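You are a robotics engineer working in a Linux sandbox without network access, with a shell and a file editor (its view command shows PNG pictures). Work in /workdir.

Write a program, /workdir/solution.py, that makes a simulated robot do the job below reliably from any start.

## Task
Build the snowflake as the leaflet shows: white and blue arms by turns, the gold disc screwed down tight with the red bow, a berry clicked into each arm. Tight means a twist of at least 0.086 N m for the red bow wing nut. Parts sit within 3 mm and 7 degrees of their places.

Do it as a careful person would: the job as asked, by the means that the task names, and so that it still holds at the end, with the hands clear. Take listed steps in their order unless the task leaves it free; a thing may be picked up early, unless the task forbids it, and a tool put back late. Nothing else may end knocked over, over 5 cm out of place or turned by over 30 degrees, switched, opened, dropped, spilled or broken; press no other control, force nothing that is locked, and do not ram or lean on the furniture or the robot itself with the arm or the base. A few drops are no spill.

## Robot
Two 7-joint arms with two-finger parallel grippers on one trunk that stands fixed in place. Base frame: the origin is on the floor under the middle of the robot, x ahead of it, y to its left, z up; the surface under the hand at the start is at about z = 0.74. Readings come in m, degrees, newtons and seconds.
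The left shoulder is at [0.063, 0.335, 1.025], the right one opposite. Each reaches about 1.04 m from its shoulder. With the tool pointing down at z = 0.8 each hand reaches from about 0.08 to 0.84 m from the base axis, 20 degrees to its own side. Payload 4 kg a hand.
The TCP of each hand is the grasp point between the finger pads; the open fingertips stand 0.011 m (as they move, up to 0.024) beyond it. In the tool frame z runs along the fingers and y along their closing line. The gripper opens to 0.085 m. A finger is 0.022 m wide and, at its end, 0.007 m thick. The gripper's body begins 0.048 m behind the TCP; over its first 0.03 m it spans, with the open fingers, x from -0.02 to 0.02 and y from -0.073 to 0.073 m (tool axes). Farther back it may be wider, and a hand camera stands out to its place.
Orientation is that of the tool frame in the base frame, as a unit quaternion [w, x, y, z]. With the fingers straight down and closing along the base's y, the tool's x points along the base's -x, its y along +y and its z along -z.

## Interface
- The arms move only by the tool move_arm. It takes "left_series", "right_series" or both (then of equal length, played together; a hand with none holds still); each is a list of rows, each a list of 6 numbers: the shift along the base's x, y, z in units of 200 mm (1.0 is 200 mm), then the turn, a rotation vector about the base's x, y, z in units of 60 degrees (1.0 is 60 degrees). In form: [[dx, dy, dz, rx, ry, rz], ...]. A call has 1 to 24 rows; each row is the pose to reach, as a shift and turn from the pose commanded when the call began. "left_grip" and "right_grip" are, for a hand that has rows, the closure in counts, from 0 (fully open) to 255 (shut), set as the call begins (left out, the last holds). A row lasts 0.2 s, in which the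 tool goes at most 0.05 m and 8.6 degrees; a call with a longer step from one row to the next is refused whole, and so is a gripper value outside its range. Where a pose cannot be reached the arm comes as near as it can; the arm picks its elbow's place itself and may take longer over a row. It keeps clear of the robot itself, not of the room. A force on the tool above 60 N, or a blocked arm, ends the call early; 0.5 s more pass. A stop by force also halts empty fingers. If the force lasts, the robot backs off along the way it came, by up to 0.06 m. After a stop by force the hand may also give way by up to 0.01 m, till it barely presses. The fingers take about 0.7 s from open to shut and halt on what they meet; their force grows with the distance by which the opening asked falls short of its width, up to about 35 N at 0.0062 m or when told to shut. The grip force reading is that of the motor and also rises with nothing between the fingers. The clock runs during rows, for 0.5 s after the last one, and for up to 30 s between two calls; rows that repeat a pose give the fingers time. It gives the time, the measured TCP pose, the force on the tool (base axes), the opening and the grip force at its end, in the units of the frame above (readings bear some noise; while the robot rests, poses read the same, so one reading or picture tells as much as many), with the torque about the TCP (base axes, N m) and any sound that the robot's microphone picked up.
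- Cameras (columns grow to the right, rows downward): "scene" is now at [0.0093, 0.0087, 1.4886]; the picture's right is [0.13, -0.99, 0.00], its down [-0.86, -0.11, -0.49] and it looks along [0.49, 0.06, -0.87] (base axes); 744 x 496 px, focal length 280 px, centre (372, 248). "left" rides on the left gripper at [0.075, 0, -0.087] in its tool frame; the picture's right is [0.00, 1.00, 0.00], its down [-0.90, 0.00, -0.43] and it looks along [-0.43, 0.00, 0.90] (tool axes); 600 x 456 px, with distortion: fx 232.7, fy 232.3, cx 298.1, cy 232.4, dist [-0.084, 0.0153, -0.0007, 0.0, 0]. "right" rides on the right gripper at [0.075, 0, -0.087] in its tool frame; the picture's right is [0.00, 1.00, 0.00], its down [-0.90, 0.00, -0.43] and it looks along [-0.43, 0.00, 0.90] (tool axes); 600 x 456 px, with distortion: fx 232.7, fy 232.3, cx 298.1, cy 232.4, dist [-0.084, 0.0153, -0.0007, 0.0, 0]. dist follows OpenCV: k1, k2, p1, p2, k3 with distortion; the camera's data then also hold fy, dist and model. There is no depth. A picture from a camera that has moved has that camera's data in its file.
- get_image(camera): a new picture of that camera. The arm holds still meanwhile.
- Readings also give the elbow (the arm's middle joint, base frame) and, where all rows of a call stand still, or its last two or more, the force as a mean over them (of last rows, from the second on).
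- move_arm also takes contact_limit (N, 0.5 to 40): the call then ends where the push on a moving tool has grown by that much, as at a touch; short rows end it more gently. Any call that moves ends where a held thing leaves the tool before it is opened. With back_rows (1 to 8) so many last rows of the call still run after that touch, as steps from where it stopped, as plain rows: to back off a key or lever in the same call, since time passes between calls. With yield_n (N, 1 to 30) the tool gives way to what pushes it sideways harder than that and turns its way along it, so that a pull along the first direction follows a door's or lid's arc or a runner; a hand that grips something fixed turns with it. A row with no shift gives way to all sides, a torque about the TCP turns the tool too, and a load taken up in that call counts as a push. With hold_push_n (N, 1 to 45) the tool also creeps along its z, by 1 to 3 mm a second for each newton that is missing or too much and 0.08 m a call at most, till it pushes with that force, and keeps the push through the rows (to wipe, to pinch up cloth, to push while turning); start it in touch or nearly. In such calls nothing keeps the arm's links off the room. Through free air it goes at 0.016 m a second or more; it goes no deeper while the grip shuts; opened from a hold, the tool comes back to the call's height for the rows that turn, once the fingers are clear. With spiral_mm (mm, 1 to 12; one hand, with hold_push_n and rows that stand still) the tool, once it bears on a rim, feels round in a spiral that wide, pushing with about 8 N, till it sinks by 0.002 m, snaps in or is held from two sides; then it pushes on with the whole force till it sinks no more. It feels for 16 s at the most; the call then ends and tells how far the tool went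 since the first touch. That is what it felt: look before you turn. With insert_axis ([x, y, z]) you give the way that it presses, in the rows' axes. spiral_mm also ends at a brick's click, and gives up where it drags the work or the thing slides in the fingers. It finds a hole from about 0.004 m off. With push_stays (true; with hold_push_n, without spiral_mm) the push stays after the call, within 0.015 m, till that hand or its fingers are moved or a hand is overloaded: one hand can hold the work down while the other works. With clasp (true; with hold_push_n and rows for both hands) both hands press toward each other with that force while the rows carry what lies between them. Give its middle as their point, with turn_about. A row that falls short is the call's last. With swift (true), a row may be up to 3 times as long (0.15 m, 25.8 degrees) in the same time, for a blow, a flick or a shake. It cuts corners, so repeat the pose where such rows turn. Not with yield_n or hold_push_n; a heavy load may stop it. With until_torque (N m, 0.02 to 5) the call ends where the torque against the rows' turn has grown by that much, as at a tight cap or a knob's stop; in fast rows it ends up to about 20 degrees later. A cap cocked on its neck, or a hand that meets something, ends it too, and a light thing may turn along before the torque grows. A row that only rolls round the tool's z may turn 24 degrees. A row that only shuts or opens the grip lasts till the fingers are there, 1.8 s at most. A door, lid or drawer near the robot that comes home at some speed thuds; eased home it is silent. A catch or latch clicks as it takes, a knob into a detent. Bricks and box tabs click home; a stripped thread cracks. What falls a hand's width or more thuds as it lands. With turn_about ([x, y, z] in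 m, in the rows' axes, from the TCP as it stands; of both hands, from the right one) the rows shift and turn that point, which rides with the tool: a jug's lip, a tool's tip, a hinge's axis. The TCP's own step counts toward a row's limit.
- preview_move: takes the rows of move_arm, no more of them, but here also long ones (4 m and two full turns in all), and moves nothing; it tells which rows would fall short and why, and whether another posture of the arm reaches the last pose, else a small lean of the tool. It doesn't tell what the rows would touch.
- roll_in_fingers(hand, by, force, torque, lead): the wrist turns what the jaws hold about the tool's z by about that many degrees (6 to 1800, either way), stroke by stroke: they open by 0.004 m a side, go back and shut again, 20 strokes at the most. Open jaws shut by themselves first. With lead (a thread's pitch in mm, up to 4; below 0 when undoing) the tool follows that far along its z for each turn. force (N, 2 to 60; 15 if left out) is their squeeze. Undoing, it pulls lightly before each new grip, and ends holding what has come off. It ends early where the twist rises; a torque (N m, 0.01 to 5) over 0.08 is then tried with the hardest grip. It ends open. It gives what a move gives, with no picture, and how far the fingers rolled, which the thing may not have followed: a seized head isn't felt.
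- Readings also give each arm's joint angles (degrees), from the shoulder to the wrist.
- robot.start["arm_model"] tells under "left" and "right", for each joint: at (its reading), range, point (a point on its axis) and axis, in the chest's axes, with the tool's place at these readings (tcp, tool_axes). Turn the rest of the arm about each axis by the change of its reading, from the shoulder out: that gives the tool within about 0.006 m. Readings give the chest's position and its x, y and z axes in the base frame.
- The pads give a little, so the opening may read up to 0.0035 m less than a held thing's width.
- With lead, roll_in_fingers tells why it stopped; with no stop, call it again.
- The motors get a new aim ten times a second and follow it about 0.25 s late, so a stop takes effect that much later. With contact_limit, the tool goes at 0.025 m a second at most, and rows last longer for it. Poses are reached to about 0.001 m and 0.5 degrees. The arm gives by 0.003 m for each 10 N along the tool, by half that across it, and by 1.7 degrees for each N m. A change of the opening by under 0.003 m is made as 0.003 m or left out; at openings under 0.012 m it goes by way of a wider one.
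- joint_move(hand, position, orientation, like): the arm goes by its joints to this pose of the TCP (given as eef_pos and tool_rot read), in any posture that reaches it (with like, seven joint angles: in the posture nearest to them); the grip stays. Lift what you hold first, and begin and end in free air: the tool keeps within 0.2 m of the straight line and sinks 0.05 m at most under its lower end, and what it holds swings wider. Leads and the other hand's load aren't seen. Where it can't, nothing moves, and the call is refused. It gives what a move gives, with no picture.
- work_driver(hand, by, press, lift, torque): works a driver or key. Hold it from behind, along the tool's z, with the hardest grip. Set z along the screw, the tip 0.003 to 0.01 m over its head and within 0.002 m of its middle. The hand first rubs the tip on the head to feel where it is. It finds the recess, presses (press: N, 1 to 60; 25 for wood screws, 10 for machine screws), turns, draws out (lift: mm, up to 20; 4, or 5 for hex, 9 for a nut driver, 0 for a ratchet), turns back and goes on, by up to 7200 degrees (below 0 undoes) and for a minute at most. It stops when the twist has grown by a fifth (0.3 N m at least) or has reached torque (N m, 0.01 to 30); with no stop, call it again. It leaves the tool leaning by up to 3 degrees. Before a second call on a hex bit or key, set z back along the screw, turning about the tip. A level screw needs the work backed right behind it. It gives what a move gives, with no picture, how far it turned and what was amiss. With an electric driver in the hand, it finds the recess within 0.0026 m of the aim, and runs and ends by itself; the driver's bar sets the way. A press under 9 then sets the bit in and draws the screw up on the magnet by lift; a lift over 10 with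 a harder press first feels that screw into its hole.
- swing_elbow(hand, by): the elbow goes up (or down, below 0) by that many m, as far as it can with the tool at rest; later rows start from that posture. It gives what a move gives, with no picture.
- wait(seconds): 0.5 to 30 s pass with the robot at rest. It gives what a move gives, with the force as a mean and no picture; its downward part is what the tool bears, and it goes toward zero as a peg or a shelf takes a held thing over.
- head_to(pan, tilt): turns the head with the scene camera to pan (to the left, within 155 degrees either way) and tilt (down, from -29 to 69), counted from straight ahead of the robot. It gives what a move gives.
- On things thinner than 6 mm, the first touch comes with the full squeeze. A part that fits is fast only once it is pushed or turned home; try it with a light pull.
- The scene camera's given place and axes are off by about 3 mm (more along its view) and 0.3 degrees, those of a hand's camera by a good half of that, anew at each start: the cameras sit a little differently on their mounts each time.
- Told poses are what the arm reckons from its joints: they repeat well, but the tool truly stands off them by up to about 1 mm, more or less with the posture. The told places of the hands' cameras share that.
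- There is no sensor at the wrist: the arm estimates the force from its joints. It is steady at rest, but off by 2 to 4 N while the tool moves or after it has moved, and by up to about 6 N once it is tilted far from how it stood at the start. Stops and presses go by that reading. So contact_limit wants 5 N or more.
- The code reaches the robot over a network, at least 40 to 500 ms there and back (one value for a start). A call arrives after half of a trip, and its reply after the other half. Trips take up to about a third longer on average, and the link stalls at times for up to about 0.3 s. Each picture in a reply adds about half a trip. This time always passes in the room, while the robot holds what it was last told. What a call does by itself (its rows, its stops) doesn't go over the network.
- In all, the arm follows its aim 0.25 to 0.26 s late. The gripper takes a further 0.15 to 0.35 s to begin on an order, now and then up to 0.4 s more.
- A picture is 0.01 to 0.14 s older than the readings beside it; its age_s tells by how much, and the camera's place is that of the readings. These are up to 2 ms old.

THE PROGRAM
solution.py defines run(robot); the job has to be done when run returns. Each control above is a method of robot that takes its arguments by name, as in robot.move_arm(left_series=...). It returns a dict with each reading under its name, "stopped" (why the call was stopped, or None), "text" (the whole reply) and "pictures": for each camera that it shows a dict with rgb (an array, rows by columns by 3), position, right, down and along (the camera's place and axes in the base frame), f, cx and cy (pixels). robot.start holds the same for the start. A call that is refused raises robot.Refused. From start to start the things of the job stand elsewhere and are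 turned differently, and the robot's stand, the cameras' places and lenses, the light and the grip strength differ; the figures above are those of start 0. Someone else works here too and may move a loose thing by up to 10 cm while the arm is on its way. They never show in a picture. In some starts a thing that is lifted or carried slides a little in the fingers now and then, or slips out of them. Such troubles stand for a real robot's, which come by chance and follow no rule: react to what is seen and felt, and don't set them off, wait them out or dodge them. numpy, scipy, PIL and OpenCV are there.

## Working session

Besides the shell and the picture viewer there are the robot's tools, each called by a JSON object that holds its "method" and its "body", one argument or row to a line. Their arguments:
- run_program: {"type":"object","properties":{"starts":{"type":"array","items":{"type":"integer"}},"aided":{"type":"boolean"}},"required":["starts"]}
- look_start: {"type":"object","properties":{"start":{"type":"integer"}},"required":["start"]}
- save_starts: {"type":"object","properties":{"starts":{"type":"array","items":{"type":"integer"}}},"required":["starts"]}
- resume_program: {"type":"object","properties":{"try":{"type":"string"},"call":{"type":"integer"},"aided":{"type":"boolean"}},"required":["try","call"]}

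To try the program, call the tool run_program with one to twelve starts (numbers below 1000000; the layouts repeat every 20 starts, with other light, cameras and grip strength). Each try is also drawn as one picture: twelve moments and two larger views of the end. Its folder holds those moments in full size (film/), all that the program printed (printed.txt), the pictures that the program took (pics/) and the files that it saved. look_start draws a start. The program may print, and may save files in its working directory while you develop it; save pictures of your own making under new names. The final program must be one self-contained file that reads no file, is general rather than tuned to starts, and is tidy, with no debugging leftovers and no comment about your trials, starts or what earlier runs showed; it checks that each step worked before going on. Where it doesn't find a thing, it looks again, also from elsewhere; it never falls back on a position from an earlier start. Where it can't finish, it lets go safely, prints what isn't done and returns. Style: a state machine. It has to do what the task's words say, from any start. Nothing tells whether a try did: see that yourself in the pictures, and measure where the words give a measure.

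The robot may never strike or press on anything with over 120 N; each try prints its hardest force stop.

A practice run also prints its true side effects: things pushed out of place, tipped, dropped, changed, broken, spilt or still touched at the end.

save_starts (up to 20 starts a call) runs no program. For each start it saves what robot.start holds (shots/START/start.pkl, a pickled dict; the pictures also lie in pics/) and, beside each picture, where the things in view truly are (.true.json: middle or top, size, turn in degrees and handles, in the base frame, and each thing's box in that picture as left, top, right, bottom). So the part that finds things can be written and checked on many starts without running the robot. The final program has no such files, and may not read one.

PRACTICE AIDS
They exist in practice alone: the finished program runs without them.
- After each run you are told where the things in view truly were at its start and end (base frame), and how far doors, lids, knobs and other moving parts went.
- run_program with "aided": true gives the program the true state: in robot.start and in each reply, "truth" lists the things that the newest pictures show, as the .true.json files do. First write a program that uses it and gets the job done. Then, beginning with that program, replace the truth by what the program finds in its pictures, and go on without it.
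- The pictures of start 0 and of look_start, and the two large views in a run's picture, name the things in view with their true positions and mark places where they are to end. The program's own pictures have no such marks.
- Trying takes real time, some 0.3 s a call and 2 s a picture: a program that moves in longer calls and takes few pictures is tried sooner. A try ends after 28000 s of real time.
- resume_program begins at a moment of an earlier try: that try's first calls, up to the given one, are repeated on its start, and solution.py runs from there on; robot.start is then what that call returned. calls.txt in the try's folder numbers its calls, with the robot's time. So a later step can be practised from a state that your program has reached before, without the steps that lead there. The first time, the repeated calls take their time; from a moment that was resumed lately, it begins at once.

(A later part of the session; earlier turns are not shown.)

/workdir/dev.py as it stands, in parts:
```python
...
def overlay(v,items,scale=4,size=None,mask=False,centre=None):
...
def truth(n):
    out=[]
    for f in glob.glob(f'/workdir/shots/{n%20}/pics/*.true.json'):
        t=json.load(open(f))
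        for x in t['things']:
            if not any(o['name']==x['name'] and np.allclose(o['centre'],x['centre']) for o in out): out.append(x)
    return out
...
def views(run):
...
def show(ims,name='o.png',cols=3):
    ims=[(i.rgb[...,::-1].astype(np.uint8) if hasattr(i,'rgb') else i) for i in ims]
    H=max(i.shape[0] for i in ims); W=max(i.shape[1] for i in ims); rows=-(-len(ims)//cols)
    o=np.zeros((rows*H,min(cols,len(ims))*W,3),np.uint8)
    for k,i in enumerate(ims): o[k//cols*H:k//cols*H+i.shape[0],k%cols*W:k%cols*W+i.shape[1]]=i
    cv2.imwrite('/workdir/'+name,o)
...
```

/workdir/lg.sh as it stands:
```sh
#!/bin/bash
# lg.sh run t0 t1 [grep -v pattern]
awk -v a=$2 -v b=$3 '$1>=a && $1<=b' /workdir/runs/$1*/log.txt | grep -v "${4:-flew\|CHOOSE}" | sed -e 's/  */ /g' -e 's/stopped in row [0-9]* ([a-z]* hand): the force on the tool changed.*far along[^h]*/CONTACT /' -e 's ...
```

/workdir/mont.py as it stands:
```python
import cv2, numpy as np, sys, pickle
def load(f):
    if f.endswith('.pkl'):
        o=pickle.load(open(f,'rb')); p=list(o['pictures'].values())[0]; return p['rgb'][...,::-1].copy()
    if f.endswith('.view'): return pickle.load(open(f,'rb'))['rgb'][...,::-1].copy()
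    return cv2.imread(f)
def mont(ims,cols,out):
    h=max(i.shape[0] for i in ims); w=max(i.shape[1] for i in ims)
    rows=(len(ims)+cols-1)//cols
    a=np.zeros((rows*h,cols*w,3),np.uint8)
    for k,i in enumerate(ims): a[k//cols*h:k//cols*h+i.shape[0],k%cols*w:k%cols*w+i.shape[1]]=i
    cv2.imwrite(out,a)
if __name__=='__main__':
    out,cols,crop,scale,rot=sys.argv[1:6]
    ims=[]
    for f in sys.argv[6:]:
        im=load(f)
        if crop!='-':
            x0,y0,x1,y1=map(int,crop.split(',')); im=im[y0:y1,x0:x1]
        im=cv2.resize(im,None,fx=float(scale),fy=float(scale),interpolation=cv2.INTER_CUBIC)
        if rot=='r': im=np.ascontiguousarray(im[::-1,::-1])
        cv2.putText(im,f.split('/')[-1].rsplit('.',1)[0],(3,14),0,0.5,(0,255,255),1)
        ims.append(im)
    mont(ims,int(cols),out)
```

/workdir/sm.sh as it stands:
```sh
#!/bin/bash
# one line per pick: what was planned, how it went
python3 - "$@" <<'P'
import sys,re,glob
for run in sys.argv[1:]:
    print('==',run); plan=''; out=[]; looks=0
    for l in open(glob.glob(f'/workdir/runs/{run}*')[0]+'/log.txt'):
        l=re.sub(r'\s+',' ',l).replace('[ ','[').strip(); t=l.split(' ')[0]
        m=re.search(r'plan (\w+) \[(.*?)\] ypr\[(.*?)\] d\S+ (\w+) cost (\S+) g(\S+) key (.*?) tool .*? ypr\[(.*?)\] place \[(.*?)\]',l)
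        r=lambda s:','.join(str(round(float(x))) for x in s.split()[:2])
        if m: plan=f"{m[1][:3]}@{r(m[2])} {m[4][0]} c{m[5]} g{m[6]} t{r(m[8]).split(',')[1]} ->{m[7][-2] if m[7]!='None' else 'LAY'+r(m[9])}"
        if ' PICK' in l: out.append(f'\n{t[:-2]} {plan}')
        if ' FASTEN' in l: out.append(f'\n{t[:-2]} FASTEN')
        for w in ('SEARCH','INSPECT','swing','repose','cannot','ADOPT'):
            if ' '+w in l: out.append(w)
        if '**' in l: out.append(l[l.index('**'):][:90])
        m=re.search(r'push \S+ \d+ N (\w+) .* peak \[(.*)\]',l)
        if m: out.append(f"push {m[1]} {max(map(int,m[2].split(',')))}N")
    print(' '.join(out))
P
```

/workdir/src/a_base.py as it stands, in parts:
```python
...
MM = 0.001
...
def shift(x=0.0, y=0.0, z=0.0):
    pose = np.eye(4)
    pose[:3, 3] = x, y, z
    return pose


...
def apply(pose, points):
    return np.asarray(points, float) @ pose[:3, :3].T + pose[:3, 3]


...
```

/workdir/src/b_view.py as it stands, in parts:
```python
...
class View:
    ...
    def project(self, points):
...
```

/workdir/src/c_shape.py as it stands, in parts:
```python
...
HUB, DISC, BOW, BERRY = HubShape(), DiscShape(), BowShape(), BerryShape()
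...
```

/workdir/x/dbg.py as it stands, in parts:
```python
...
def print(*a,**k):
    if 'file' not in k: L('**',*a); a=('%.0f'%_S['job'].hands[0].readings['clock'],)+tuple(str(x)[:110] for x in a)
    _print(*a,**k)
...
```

```bash
cd /workdir && cat > x/t20.py <<'EOF'
from dev import *
ims=[]
def P(x,y,z,*e):
    p=shift(x*MM,y*MM,z*MM); p[:3,:3]=Rotation.from_euler('ZYX',e,degrees=True).as_matrix(); return p
V=views('025_start63')
for i,p in ((58,P(440.8,-422.5,745.5,-142.2,0.6,-14.2)),(59,P(440.8,-422.5,745.5,-142.2,0.6,-14.2)),(61,P(440,-428,740,-155,0,0)),(62,P(440,-428,740,-155,0,0))):
    ims.append(overlay(V[i],[(BOW,p)],scale=3.5,size=140))
V=views('025_start65')
for i,p in ((64,P(389.5,-316.1,744.7,-151.3,9.3,-17.5)),(65,P(388.8,-317.6,746.2,-140.9,1.5,-15.4)),(66,P(388.8,-317.6,746.2,-140.9,1.5,-15.4)),(74,P(389.3,-317.4,743.4,-150.7,11.9,-15.9))):
    ims.append(overlay(V[i],[(BOW,p)],scale=3.5,size=140))
show(ims,cols=4)
for n in range(20):
    tr=truth(n); hub=[x for x in tr if 'hub' in x['name']][0]['centre']
    for x in tr:
        if 'bow' in x['name']: print(n,(np.array(x['centre'])-[*hub[:2],0])*1e3,x['yaw'],x['tilt'],{k:v for k,v in x.items() if k not in('name','centre','yaw','tilt','box')})
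EOF
./py x/t20.py
```

```text
0 [ 123. -264.  756.] 73.0 0 {'size': [0.042, 0.015, 0.014], 'foot_top_z': [0.749, 0.763]}
1 [  68. -279.  756.] 149.0 0 {'size': [0.042, 0.015, 0.014], 'foot_top_z': [0.749, 0.763]}
2 [ -51. -374.  752.] -68.0 16 {'size': [0.042, 0.015, 0.014], 'foot_top_z': [0.74, 0.765]}
3 [  64. -373.  752.] -150.0 19 {'size': [0.042, 0.015, 0.014], 'foot_top_z': [0.74, 0.764]}
4 [ -60. -357.  756.] -75.0 0 {'size': [0.042, 0.015, 0.014], 'foot_top_z': [0.749, 0.763]}
5 [  11. -368.  753.] -150.0 23 {'size': [0.042, 0.015, 0.014], 'foot_top_z': [0.74, 0.766]}
6 [  -4. -310.  756.] 129.0 0 {'size': [0.042, 0.015, 0.014], 'foot_top_z': [0.749, 0.763]}
7 [ -83. -312.  756.] -5.0 0 {'size': [0.042, 0.015, 0.014], 'foot_top_z': [0.749, 0.763]}
8 [  90. -261.  756.] -136.0 0 {'size': [0.042, 0.015, 0.014], 'foot_top_z': [0.749, 0.763]}
9 [-100. -310.  756.] -66.0 0 {'size': [0.042, 0.015, 0.014], 'foot_top_z': [0.749, 0.763]}
10 [ 112. -374.  752.] -74.0 15 {'size': [0.042, 0.015, 0.014], 'foot_top_z': [0.74, 0.765]}
11 [ -56. -377.  747.] 177.0 90 {'size': [0.042, 0.015, 0.014], 'foot_top_z': [0.74, 0.755]}
12 [ -24. -375.  747.] -22.0 0 {'size': [0.042, 0.015, 0.014], 'foot_top_z': [0.74, 0.754]}
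13 [  79. -319.  756.] 0.0 0 {'size': [0.042, 0.015, 0.014], 'foot_top_z': [0.749, 0.763]}
14 [ 109. -334.  756.] -49.0 0 {'size': [0.042, 0.015, 0.014], 'foot_top_z': [0.749, 0.763]}
15 [  67. -313.  756.] -101.0 0 {'size': [0.042, 0.015, 0.014], 'foot_top_z': [0.749, 0.763]}
16 [ 125. -366.  753.] 22.0 30 {'size': [0.042, 0.015, 0.014], 'foot_top_z': [0.74, 0.767]}
17 [ 139. -282.  756.] 177.0 0 {'size': [0.042, 0.015, 0.014], 'foot_top_z': [0.749, 0.763]}
18 [ 116. -374.  752.] 121.0 16 {'size': [0.042, 0.015, 0.014], 'foot_top_z': [0.74, 0.765]}
19 [  61. -289.  756.] -42.0 0 {'size': [0.042, 0.015, 0.014], 'foot_top_z': [0.749, 0.763]}
```

View /workdir/o.png

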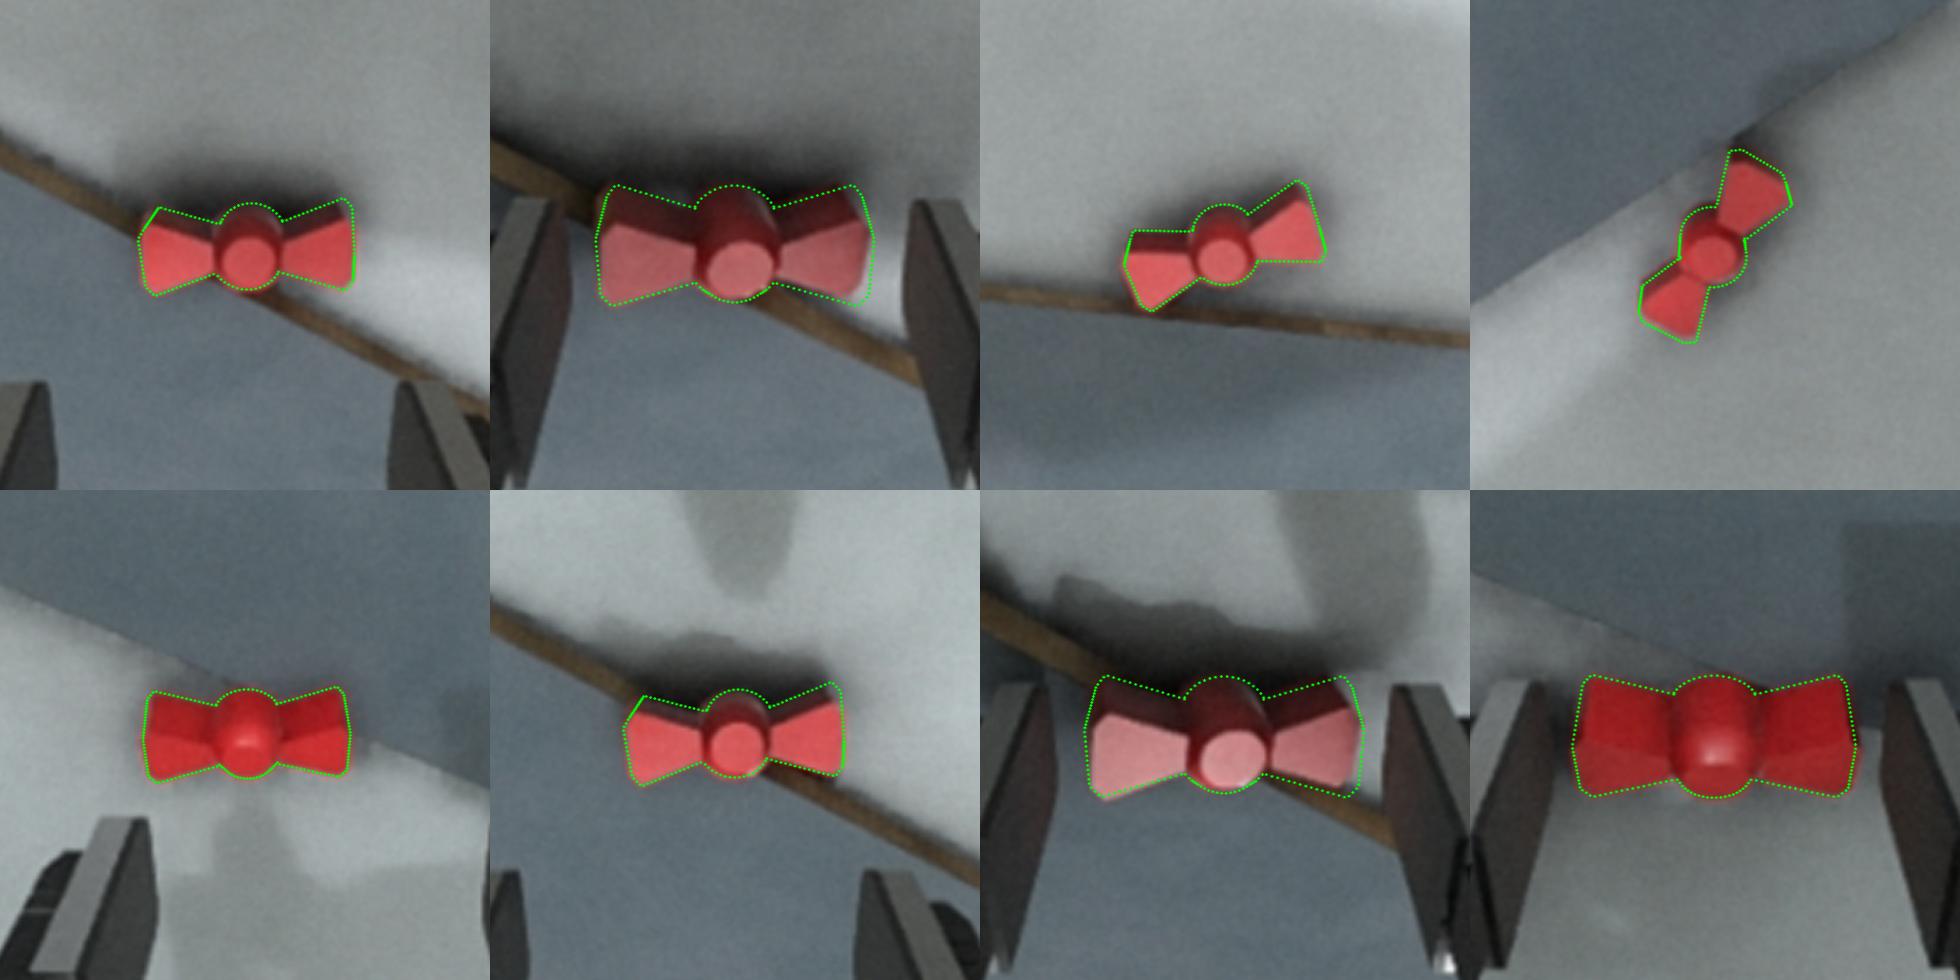

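```bash
cd /workdir && ./sm.sh 025_start65 | cut -c1-150 | sed -n 9,32p; ./lg.sh 025_start65 905 1045 "flew\|CHOOSE\|seat\|RECOVER"
```

```text
272 blu@280,-307 r c5.8 g1.9 t14 ->3 
297 dis@480,-140 r c0.2 g0.0 t0 ->0 
347 bow@389,-318 r c3.1 g1.0 t15 ->0 ** pick: the fingers did not close on the red bow ** approach: there is no way to take the red bow ** choose: the
396 bow@389,-317 r c9.8 g1.0 t0 ->LAY394,-255 
427 bow@398,-253 r c1.7 g0.0 t0 ->0 
455 FASTEN 
655 ber@479,255 l c0.2 g0.0 t0 ->0 push True 10N 
682 ber@479,225 l c0.2 g0.0 t0 ->1 push True 8N 
710 ber@563,333 l c5.0 g0.0 t-55 ->2 push False 10N ADOPT 
736 FASTEN push True 6N 
759 ber@529,310 l c1.4 g0.0 t0 ->LAY464,-115 
787 ber@455,-113 l c2.4 g0.0 t-55 ->3 push False 12N ADOPT 
814 FASTEN push True 5N 
835 ber@512,258 l c19.3 g3.0 t0 ->LAY428,215 
863 ber@433,207 l c2.7 g0.0 t-55 ->4 push False 16N ADOPT 
890 FASTEN push True 15N 
920 ber@358,428 l c21.5 g3.0 t0 ->LAY428,215 SEARCH SEARCH 
987 ber@437,212 r c0.9 g0.4 t0 ->LAY324,215 ** pick: the berry is not between the fingers 
1001 ber@437,210 r c3.3 g0.4 t0 ->LAY358,215 ** pick: the berry is not between the fingers SEARCH 
1033 ber@432,212 l c2.7 g0.0 t-55 ->5 ** pick: the berry is not between the fingers SEARCH SEARCH 
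1088 ber@438,214 r c0.5 g0.0 t0 ->LAY324,215 ** pick: the berry is not between the fingers 
1101 ber@437,215 r c1.6 g0.0 t0 ->LAY358,215 ** pick: the berry is not between the fingers SEARCH 
1145 ber@428,218 l c1.6 g0.0 t0 ->LAY464,-115 ** pick: the berry is not between the fingers SEARCH SEARCH SEARCH swing SEARCH SEARCH 
1233 ber@437,214 r c0.5 g0.0 t0 ->LAY324,215 ** pick: the berry is not between the fingers 
 907.5 push 10.3 30 N True [338.1 -19.4 806.4] ypr[-52.2 -0.1 179.9] peak [0, 3, 8, 12, 15, 14, 1]
 910.5 grip 50.0 -> 49.1 0.1
 910.5 look 146 call 656 left [339.4 -18.4 856. ] ypr[-52.2 -0.3 179.8] gap 0.0491
 910.5 sight ('berry', 4) [-0. 0.3 -0.2] ypr[0. -0. -0.] m 1.00 seen 1.00
 910.5 plan berry [359. 409.7 756.4] ypr[-57.4 87. -4.4] d0.29 left cost 23.5 g4.6 key None tool [356.3 413.4 775.3] ypr[90. 20. 180.] place [358.5 215. 757.1] ypr[180. 87. 0.]
 910.5 APPROACH call 656 cpu 95
 917.5 look 147 call 659 left [356. 414. 824.9] ypr[90. 20. 179.8] gap 0.0284
 917.5 saw ber[358, 427, 747]t91 missing []
 917.5 plan berry [358.1 427. 747.5] ypr[135.7 88.8 -176.3] d0.16 left cost 22.4 g3.8 key None tool [354.9 431. 766.5] ypr[90. 0. 180.] place [428.5 215.1 757.1] ypr[-90. 88.8 -180. ]
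 917.5 APPROACH call 659 cpu 95
 920.8 look 148 call 662 left [354.9 431.7 816.1] ypr[90.1 0.1 179.7] gap 0.0284
 920.8 saw ber[358, 428, 747]t91 missing []
 920.8 plan berry [358.1 427.6 747.5] ypr[132.1 88.6 -179.9] d0.17 left cost 21.5 g3.0 key None tool [354.9 427.6 766.5] ypr[90. 0. 180.] place [428.5 215.1 757.1] ypr[-90. 88.6 -180. ]
 920.8 PICK call 662 cpu 96
 926.2 sink 27.9 of 28.0 [3.4 0. -0.5] None heard: snap
 926.2 look 149 call 666 left [355. 428.5 766.6] ypr[90.1 0.1 179.7] gap 0.0284
 927.9 grip 12.0 -> 16.5 18.5
 929.5 look 150 call 669 left [354.8 428.2 816.5] ypr[90.1 0.1 179.7] gap 0.0165
 929.5 held [0.6 3.2 19.6] ypr[-42.7 -88.4 1. ] m 0.44 [0.35 0.5 ]
 929.5 PLACE call 669 cpu 96
 938.4 look 151 call 673 left [431.9 213.7 801.1] ypr[-131.8 0.1 179.8] gap 0.0149
 938.4 held [0.6 3.2 19.6] ypr[-42.7 -88.4 1. ] m 0.35 [0.47 0.26]
 941.0 sink 27.0 of 27.4 [3.1 -0.6 0.9] None heard: snap
 942.3 grip 29.7 -> 28.9 0.0
 943.8 look 152 call 677 left [432.3 213.5 824.2] ypr[-131.8 0.1 179.9] gap 0.0289
 943.8 saw missing ['berry']
 943.8 SEARCH call 677 cpu 97
 950.4 look 153 call 680 left [429.6 216.5 889.4] ypr[-18.3 -0.3 179.7] gap 0.0853
 950.4 saw ber[430, 216, 757]t73 missing []
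 950.4 plan berry [429.9 215.8 756.6] ypr[-28. 73. 0.] d0.23 left cost 1.9 g0.5 key None tool [432.6 214.4 776.6] ypr[-28. 0. 180.] place [428.5 215.1 757.1] ypr[-60. 71. -0.]
 950.4 APPROACH call 680 cpu 100
 956.1 look 154 call 683 left [433.5 215.4 826.2] ypr[-28.1 -0.2 179.7] gap 0.024
 956.1 saw missing ['berry']
 956.1 SEARCH call 683 cpu 100
 960.1 look 155 call 686 left [431.1 217. 889.8] ypr[-18.1 -0.2 179.8] gap 0.0853
 960.1 saw ber[430, 216, 757]t73 missing []
 960.1 plan berry [429.7 215.7 756.6] ypr[-15.4 73. 0.2] d0.23 left cost 1.9 g0.5 key None tool [432.6 214.9 776.6] ypr[-15.5 0. 180. ] place [428.5 215.1 757.1] ypr[-60. 71. -0.]
 960.1 APPROACH call 686 cpu 103
 966.1 look 156 call 689 left [433.2 216. 826.2] ypr[-15.5 -0.2 -180. ] gap 0.0243
 966.1 saw ber[427, 216, 757]t126 missing []
 966.1 plan berry [426.8 216.4 756.6] ypr[-15.8 54.2 180. ] d0.17 right cost 5.6 g0.5 key None tool [423.9 217.2 776.6] ypr[164.2 0. -180. ] place [428.5 215.1 758.4] ypr[120. 71. 0.]
 966.1 APPROACH call 689 cpu 106
 981.3 look 157 call 695 right [424.1 217.2 826.5] ypr[164.5 0.1 179.8] gap 0.024
 981.3 saw ber[438, 211, 757]t125 missing []
 981.3 plan berry [438.3 211.4 756.6] ypr[161.8 54.8 179.9] d0.18 right cost 3.5 g0.0 key None tool [441.1 210.4 776.6] ypr[161.9 0. 180. ] place [464.3 -254.9 761. ] ypr[60. 71. 0.]
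 981.3 APPROACH call 695 cpu 109
 987.0 look 158 call 698 right [441.3 209.9 826.1] ypr[162. 0.1 179.9] gap 0.024
 987.0 saw ber[437, 212, 757]t90 missing []
 987.0 plan berry [436.9 211.6 756.6] ypr[169. 90. -166.5] d0.17 right cost 0.9 g0.4 key None tool [436.9 211.6 776.6] ypr[155.5 0. 180. ] place [323.5 214.9 757.1] ypr[-30. 71. 0.]
 987.0 PICK call 698 cpu 111
 993.7 sink 28.8 of 28.0 [1. -1.9 -0.9] None 
 993.7 look 159 call 702 right [437.1 211.9 776.2] ypr[155.4 -0. 179.8] gap 0.024
 993.7 ** pick: the berry is not between the fingers
 995.0 grip 24.0 -> 24.0 0.0
 996.6 look 160 call 705 right [437. 212. 836.2] ypr[155.4 -0. 179.9] gap 0.024
 996.6 saw ber[436, 212, 757]t73 missing []
 996.6 plan berry [436.5 212.4 756.6] ypr[140. 73. -0.] d0.18 right cost 1.8 g0.5 key None tool [434.2 214.4 776.6] ypr[140. 0. 180.] place [358.4 250. 757.1] ypr[-60. 71. -0.]
 996.6 APPROACH call 705 cpu 113
1001.3 look 161 call 708 right [434.7 214.5 827.5] ypr[140.5 0.2 -179.8] gap 0.024
1001.3 saw ber[437, 210, 757]t90 missing []
1001.3 plan berry [436.8 209.8 756.6] ypr[-75.1 90. -38.5] d0.17 right cost 3.3 g0.4 key None tool [436.8 209.8 776.6] ypr[143.4 0. 180. ] place [358.5 215. 757.1] ypr[-30. 71. 0.]
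1001.3 PICK call 708 cpu 115
1007.6 sink 28.0 of 28.0 [0.2 0.1 -3.3] None 
1007.6 look 162 call 712 right [437.1 210.4 777.4] ypr[143.5 0.2 -179.8] gap 0.024
1007.6 ** pick: the berry is not between the fingers
1008.9 grip 24.0 -> 24.0 0.1
1010.4 look 163 call 715 right [436.5 209.9 835. ] ypr[143.5 0.2 -179.8] gap 0.024
1010.4 saw ber[436, 210, 757]t90 missing []
1010.4 plan berry [436.2 210.3 756.6] ypr[134.4 90. 166.6] d0.18 right cost 4.6 g0.9 key None tool [432.9 212.5 776.6] ypr[147.8 0. 180. ] place [499.1 -114.8 758.2] ypr[120. 71. 0.]
1010.4 APPROACH call 715 cpu 117
1014.2 look 164 call 718 right [432.8 212.7 826.6] ypr[148.1 -0. 179.9] gap 0.024
1014.2 saw missing ['berry']
1014.2 SEARCH call 718 cpu 117
1020.4 look 165 call 721 right [436.6 210.5 890.1] ypr[55.6 -0.1 179.8] gap 0.0848
1020.4 saw ber[430, 211, 757]t73 missing []
1020.4 plan berry [430.1 211.3 756.6] ypr[54.1 73. -0.1] d0.23 left cost 3.9 g0.0 key ('berry', 5) tool [437.8 222. 773. ] ypr[-125.8 -55. 180. ] place [420.6 -19.7 774.5] ypr[20. 0. 0.]
1020.4 APPROACH call 721 cpu 118
1033.4 look 166 call 726 left [438.1 221.8 822.8] ypr[-126. -54.7 -179.8] gap 0.0235
1033.4 saw ber[432, 212, 757]t73 missing []
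1033.4 plan berry [431.5 212.2 756.6] ypr[60.4 73. -0.4] d0.18 left cost 2.7 g0.0 key ('berry', 5) tool [438. 223.7 773. ] ypr[-119.3 -55. -180. ] place [420.6 -19.7 774.5] ypr[20. 0. 0.]
1033.4 PICK call 726 cpu 119
1038.7 sink 28.4 of 28.0 [2.5 2.5 1.6] None heard: snap
1038.7 look 167 call 730 left [439.4 223.2 772.7] ypr[-119.9 -55.2 -179.5] gap 0.0235
1038.7 ** pick: the berry is not between the fingers
1040.0 grip 24.0 -> 23.5 0.0
1041.7 look 168 call 733 left [439.5 223.2 835.8] ypr[-119.9 -55.1 -179.4] gap 0.024
1041.7 saw ber[432, 212, 757]t73 missing []
1041.7 plan berry [431.5 212.3 756.6] ypr[90.1 73. 0.1] d0.19 left cost 2.5 g0.4 key None tool [431.5 212.3 776.6] ypr[-90. 0. 180.] place [428.4 250.1 757.1] ypr[-60. 71. -0.]
1041.7 APPROACH call 733 cpu 121
```

```bash
cd /workdir && cat > x/t20.py <<'EOF'
from dev import *
V=views('025_start65')
ims=[]
for i,c in ((149,[.358,.427,.747]),(150,None),(151,None),(152,[.432,.214,.76]),(153,[.432,.214,.76]),(156,[.432,.214,.76]),(158,[.432,.214,.76]),(159,[.432,.214,.76]),(166,[.432,.214,.76]),(167,[.432,.214,.76])):
    v=V[i]; c=v.project(np.array(c) if c else apply(v.tool,[0,0,.02]))
    ims.append(overlay(v,[],scale=4,size=100,centre=c))
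show(ims,cols=5)
EOF
./py x/t20.py
```

```text
(no output)
```

View /workdir/o.png

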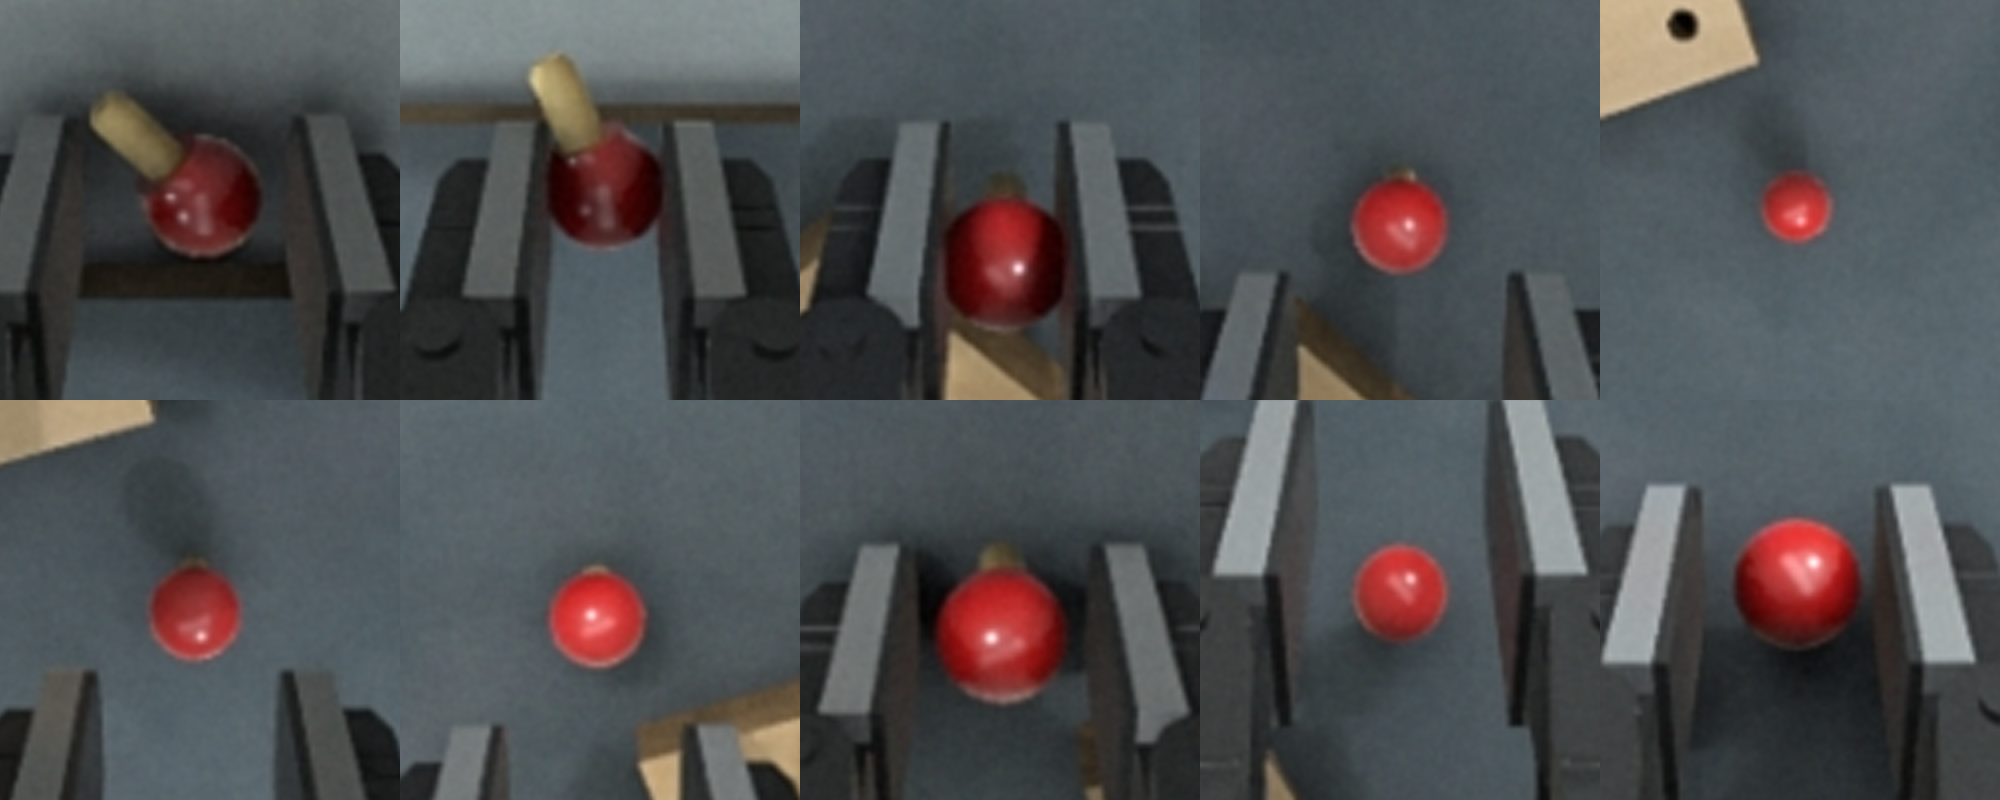

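```bash
cd /workdir && ./lg.sh 025_start69 620 690 "flew\|CHOOSE\|seat\|RECOVER\|saw"; ./lg.sh 025_start69 92 112 "flew\|CHOOSE\|seat\|RECOVER";  ./lg.sh 025_start67 72 90 "flew\|CHOOSE\|seat\|RECOVER"; ./lg.sh 025_start61 478 505 "flew\|CHOOSE\|seat\|RECOVER\|saw"; grep -h "sink .* of 10.0" runs/025*/log.txt | awk '{printf "%s ",$3}'
```

```text
 622.4 grip 39.0 -> 42.0 18.3
 631.6 grip 53.0 -> 53.2 0.0
 631.6 look 82 call 404 left [378.5 0.3 807.9] ypr[-133.9 0. -179.8] gap 0.0532
 631.6 sight ('bow', 0) [0.2 0.2 -0.5] ypr[136.1 0.2 -0.2] m 0.86 seen 1.00
 638.5 grip 39.0 -> 42.0 18.8
 643.5 ** fasten: the left hand was stopped: stopped in row 2 (left hand): the held thing left the tool; the commanded pose is now the measured one
 645.7 grip 53.0 -> 52.8 0.1
 646.9 look 83 call 413 left [378.2 2.3 834. ] ypr[-43.9 -0. 179.8] gap 0.0532
 646.9 FASTEN call 413 cpu 52
 652.4 look 84 call 416 left [376.8 2.2 832.5] ypr[13.6 0.2 -180. ] gap 0.0528
 652.4 sight ('bow', 0) [-0.2 0.1 -0. ] ypr[100.4 0.2 0.5] m 0.99 seen 1.00
 659.5 grip 39.0 -> 42.0 18.3
 662.1 ** fasten: the left hand was stopped: stopped in row 2 (left hand): the held thing left the tool; the commanded pose is now the measured one
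 663.4 grip 53.0 -> 52.8 0.0
 664.7 look 85 call 426 left [378. 0.9 835.2] ypr[-50.1 -0.2 -179.9] gap 0.0528
 664.7 FASTEN call 426 cpu 53
 670.2 look 86 call 429 left [378.8 3.1 832.9] ypr[14. 0.1 179.9] gap 0.0528
 670.2 sight ('bow', 0) [-0.2 0.3 -0.3] ypr[99.3 0.4 0.3] m 0.91 seen 1.00
 675.3 grip 39.0 -> 42.0 18.8
 678.1 grip 53.0 -> 52.8 0.1
 678.1 look 87 call 435 left [379.5 3. 808.5] ypr[-20.6 0.1 179.8] gap 0.0528
 678.1 sight ('bow', 0) [-0.3 -0.2 -0.3] ypr[87.7 0.5 0.3] m 0.89 seen 0.97
 680.5 plan berry [478.5 265.4 770.5] ypr[0. 0. 0.] d0.35 left cost 1.0 g0.0 key ('berry', 0) tool [478.5 265.4 790. ] ypr[-60. 0. 180.] place [459.4 0.4 774.5] ypr[0. 0. 0.]
 680.5 APPROACH call 436 cpu 55
 685.1 look 88 call 439 left [479.7 266.6 840.1] ypr[-59.9 0.1 -179.9] gap 0.0239
 685.1 plan berry [478.5 264.8 770.5] ypr[0. 0. -0.] d0.17 left cost 0.2 g0.0 key ('berry', 0) tool [478.5 264.8 790. ] ypr[-60. 0. 180.] place [459.4 0.4 774.5] ypr[0. 0. 0.]
 685.1 PICK call 439 cpu 56
 94.0 look 10 call 46 left [357.7 -234.5 823.2] ypr[-179.6 -0.4 179.8] gap 0.0573
 94.0 saw whi[356, -235, 767]t0 blu[341, -150, 767]t0 dis[468, -191, 749]t0 bow[278, -310, 749]t0 missing []
 94.0 plan white [356.5 -235.2 767.3] ypr[-0. -0.2 -0.1] d0.16 left cost 0.2 g0.0 key ('arm', 0) tool [356.4 -235.2 773.3] ypr[180. 0.2 -179.9] place [447.6 0.9 767. ] ypr[0. 0. 0.]
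 94.0 PICK call 46 cpu 16
 100.1 sink 28.0 of 28.0 [-1.2 1.1 -0.1] None 
 100.1 look 11 call 50 left [356.8 -235.4 773.1] ypr[179.9 0.1 -179.7] gap 0.0573
 102.4 grip 48.0 -> 46.1 0.7
 104.2 grip 45.0 -> 50.4 1.7
 104.2 ** pick: the fingers did not close on the white arm
 105.5 grip 57.0 -> 56.8 0.0
 107.4 look 12 call 55 left [356.8 -235.5 834.9] ypr[179.9 0. -179.7] gap 0.0568
 107.4 saw whi[357, -235, 767]t0 blu[341, -149, 767]t0 dis[468, -191, 749]t0 bow[278, -310, 749]t0 missing []
 107.4 plan white [357. -234.5 767.1] ypr[-0.3 -0.1 -0.1] d0.17 left cost 1.2 g0.0 key ('arm', 0) tool [357. -234.5 773. ] ypr[179.7 0.1 -179.9] place [447.6 0.9 767. ] ypr[0. 0. 0.]
 107.4 APPROACH call 55 cpu 17
 111.1 look 13 call 58 left [357.1 -234.9 822.9] ypr[179.9 0. -179.7] gap 0.0568
 111.1 saw whi[357, -235, 767]t0 blu[341, -149, 767]t0 dis[468, -191, 749]t0 bow[278, -310, 749]t0 missing []
 111.1 plan white [357. -234.5 767.2] ypr[-0.3 -0.2 -0.1] d0.16 left cost 1.2 g0.0 key ('arm', 0) tool [357. -234.5 773.2] ypr[179.7 0.2 -179.9] place [447.6 0.9 767. ] ypr[0. 0. 0.]
 111.1 PICK call 58 cpu 18
 78.2 look 10 call 45 left [529.7 341.8 823.3] ypr[100.6 9.8 -177.5] gap 0.0573
 78.2 saw whi[530, 343, 763]t9 missing []
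 78.2 plan white [529.5 342.9 763.3] ypr[-79.5 -8.4 -1.8] d0.16 left cost 0.2 g0.0 key ('arm', 2) tool [529.6 343.8 769.2] ypr[100.5 8.4 -178.2] place [441.8 10.6 767. ] ypr[120.1 0. 0. ]
 78.2 PICK call 45 cpu 15
 83.3 sink 27.8 of 28.0 [2.6 -0.2 1.5] None 
 83.3 look 11 call 49 left [528.8 344.1 769.3] ypr[100.5 8.6 -178. ] gap 0.0573
 83.3 ** pick: the white arm is not between the fingers
 84.4 grip 57.0 -> 57.3 0.1
 86.1 look 12 call 52 left [529.3 344.3 835.3] ypr[100.5 8.6 -178.3] gap 0.0573
 86.1 saw whi[612, 366, 758]t0 ber[620, 182, 757]t89 missing []
 86.1 plan white [612.3 366.2 758.3] ypr[-118.5 0. -0.1] d0.19 left cost 0.5 g0.0 key ('arm', 2) tool [612.3 366.2 764.3] ypr[61.5 -0. -179.9] place [441.8 10.6 767. ] ypr[120.1 0. 0. ]
 86.1 APPROACH call 52 cpu 16
 90.0 look 13 call 55 left [612.1 366.1 814.6] ypr[61.7 -0.1 179.8] gap 0.0573
 90.0 saw whi[614, 366, 758]t0 missing []
 90.0 plan white [613.6 365.8 758.1] ypr[-118.4 -0.1 0.1] d0.16 left cost 0.2 g0.0 key ('arm', 2) tool [613.6 365.8 764.1] ypr[61.6 0.1 179.9] place [441.8 10.6 767. ] ypr[120.1 0. 0. ]
 90.0 PICK call 55 cpu 17
 478.4 ** fasten: the right hand was stopped: stopped in row 2 (right hand): the held thing left the tool; the commanded pose is now the measured one
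 479.5 grip 53.0 -> 52.8 0.1
 480.5 look 80 call 401 right [577.9 -99.4 834.9] ypr[-53.6 0. -179.5] gap 0.0528
 480.5 FASTEN call 401 cpu 36
 486.9 look 81 call 404 right [579.5 -98.8 832.8] ypr[84.3 -0.1 180. ] gap 0.0528
 486.9 sight ('bow', 0) [-0.5 -0. -1.3] ypr[95.3 -0.6 -0.4] m 0.91 seen 1.00
 492.9 grip 39.0 -> 42.0 20.2
 496.0 grip 53.0 -> 53.2 0.1
 496.0 look 82 call 412 right [580.3 -99.6 807.5] ypr[-24.8 -0.2 179.7] gap 0.0532
 496.0 sight ('bow', 0) [-0.4 0.3 0.2] ypr[96.4 0.8 -0.4] m 0.90 seen 1.00
 497.8 plan berry [678.1 105.7 770.4] ypr[0. 0. 0.] d0.15 left cost 1.5 g0.0 key ('berry', 1) tool [678.1 105.7 789.9] ypr[-0. 0. 180.] place [618.8 -29.8 774.5] ypr[0. 0. 0.]
 497.8 APPROACH call 413 cpu 38
 497.8 swing
7.4 7.4 7.9 8.2 8.8 8.5 7.2 8.4 8.9 9.0 8.9 8.7 8.7 7.4 7.1 8.3 8.1 8.6 8.1 8.9 7.9 9.7 8.8 8.4 8.3 9.1 7.2 7.6 8.9 7.9 9.5 9.3 8.5 9.3 7.4 7.8 7.7 8.7 1.6 7.1 8.4 8.6 10.1 0.6 0.9 1.1 1.4 7.9 8.6 8.1 8.9 9.1 9.2 8.5 
```

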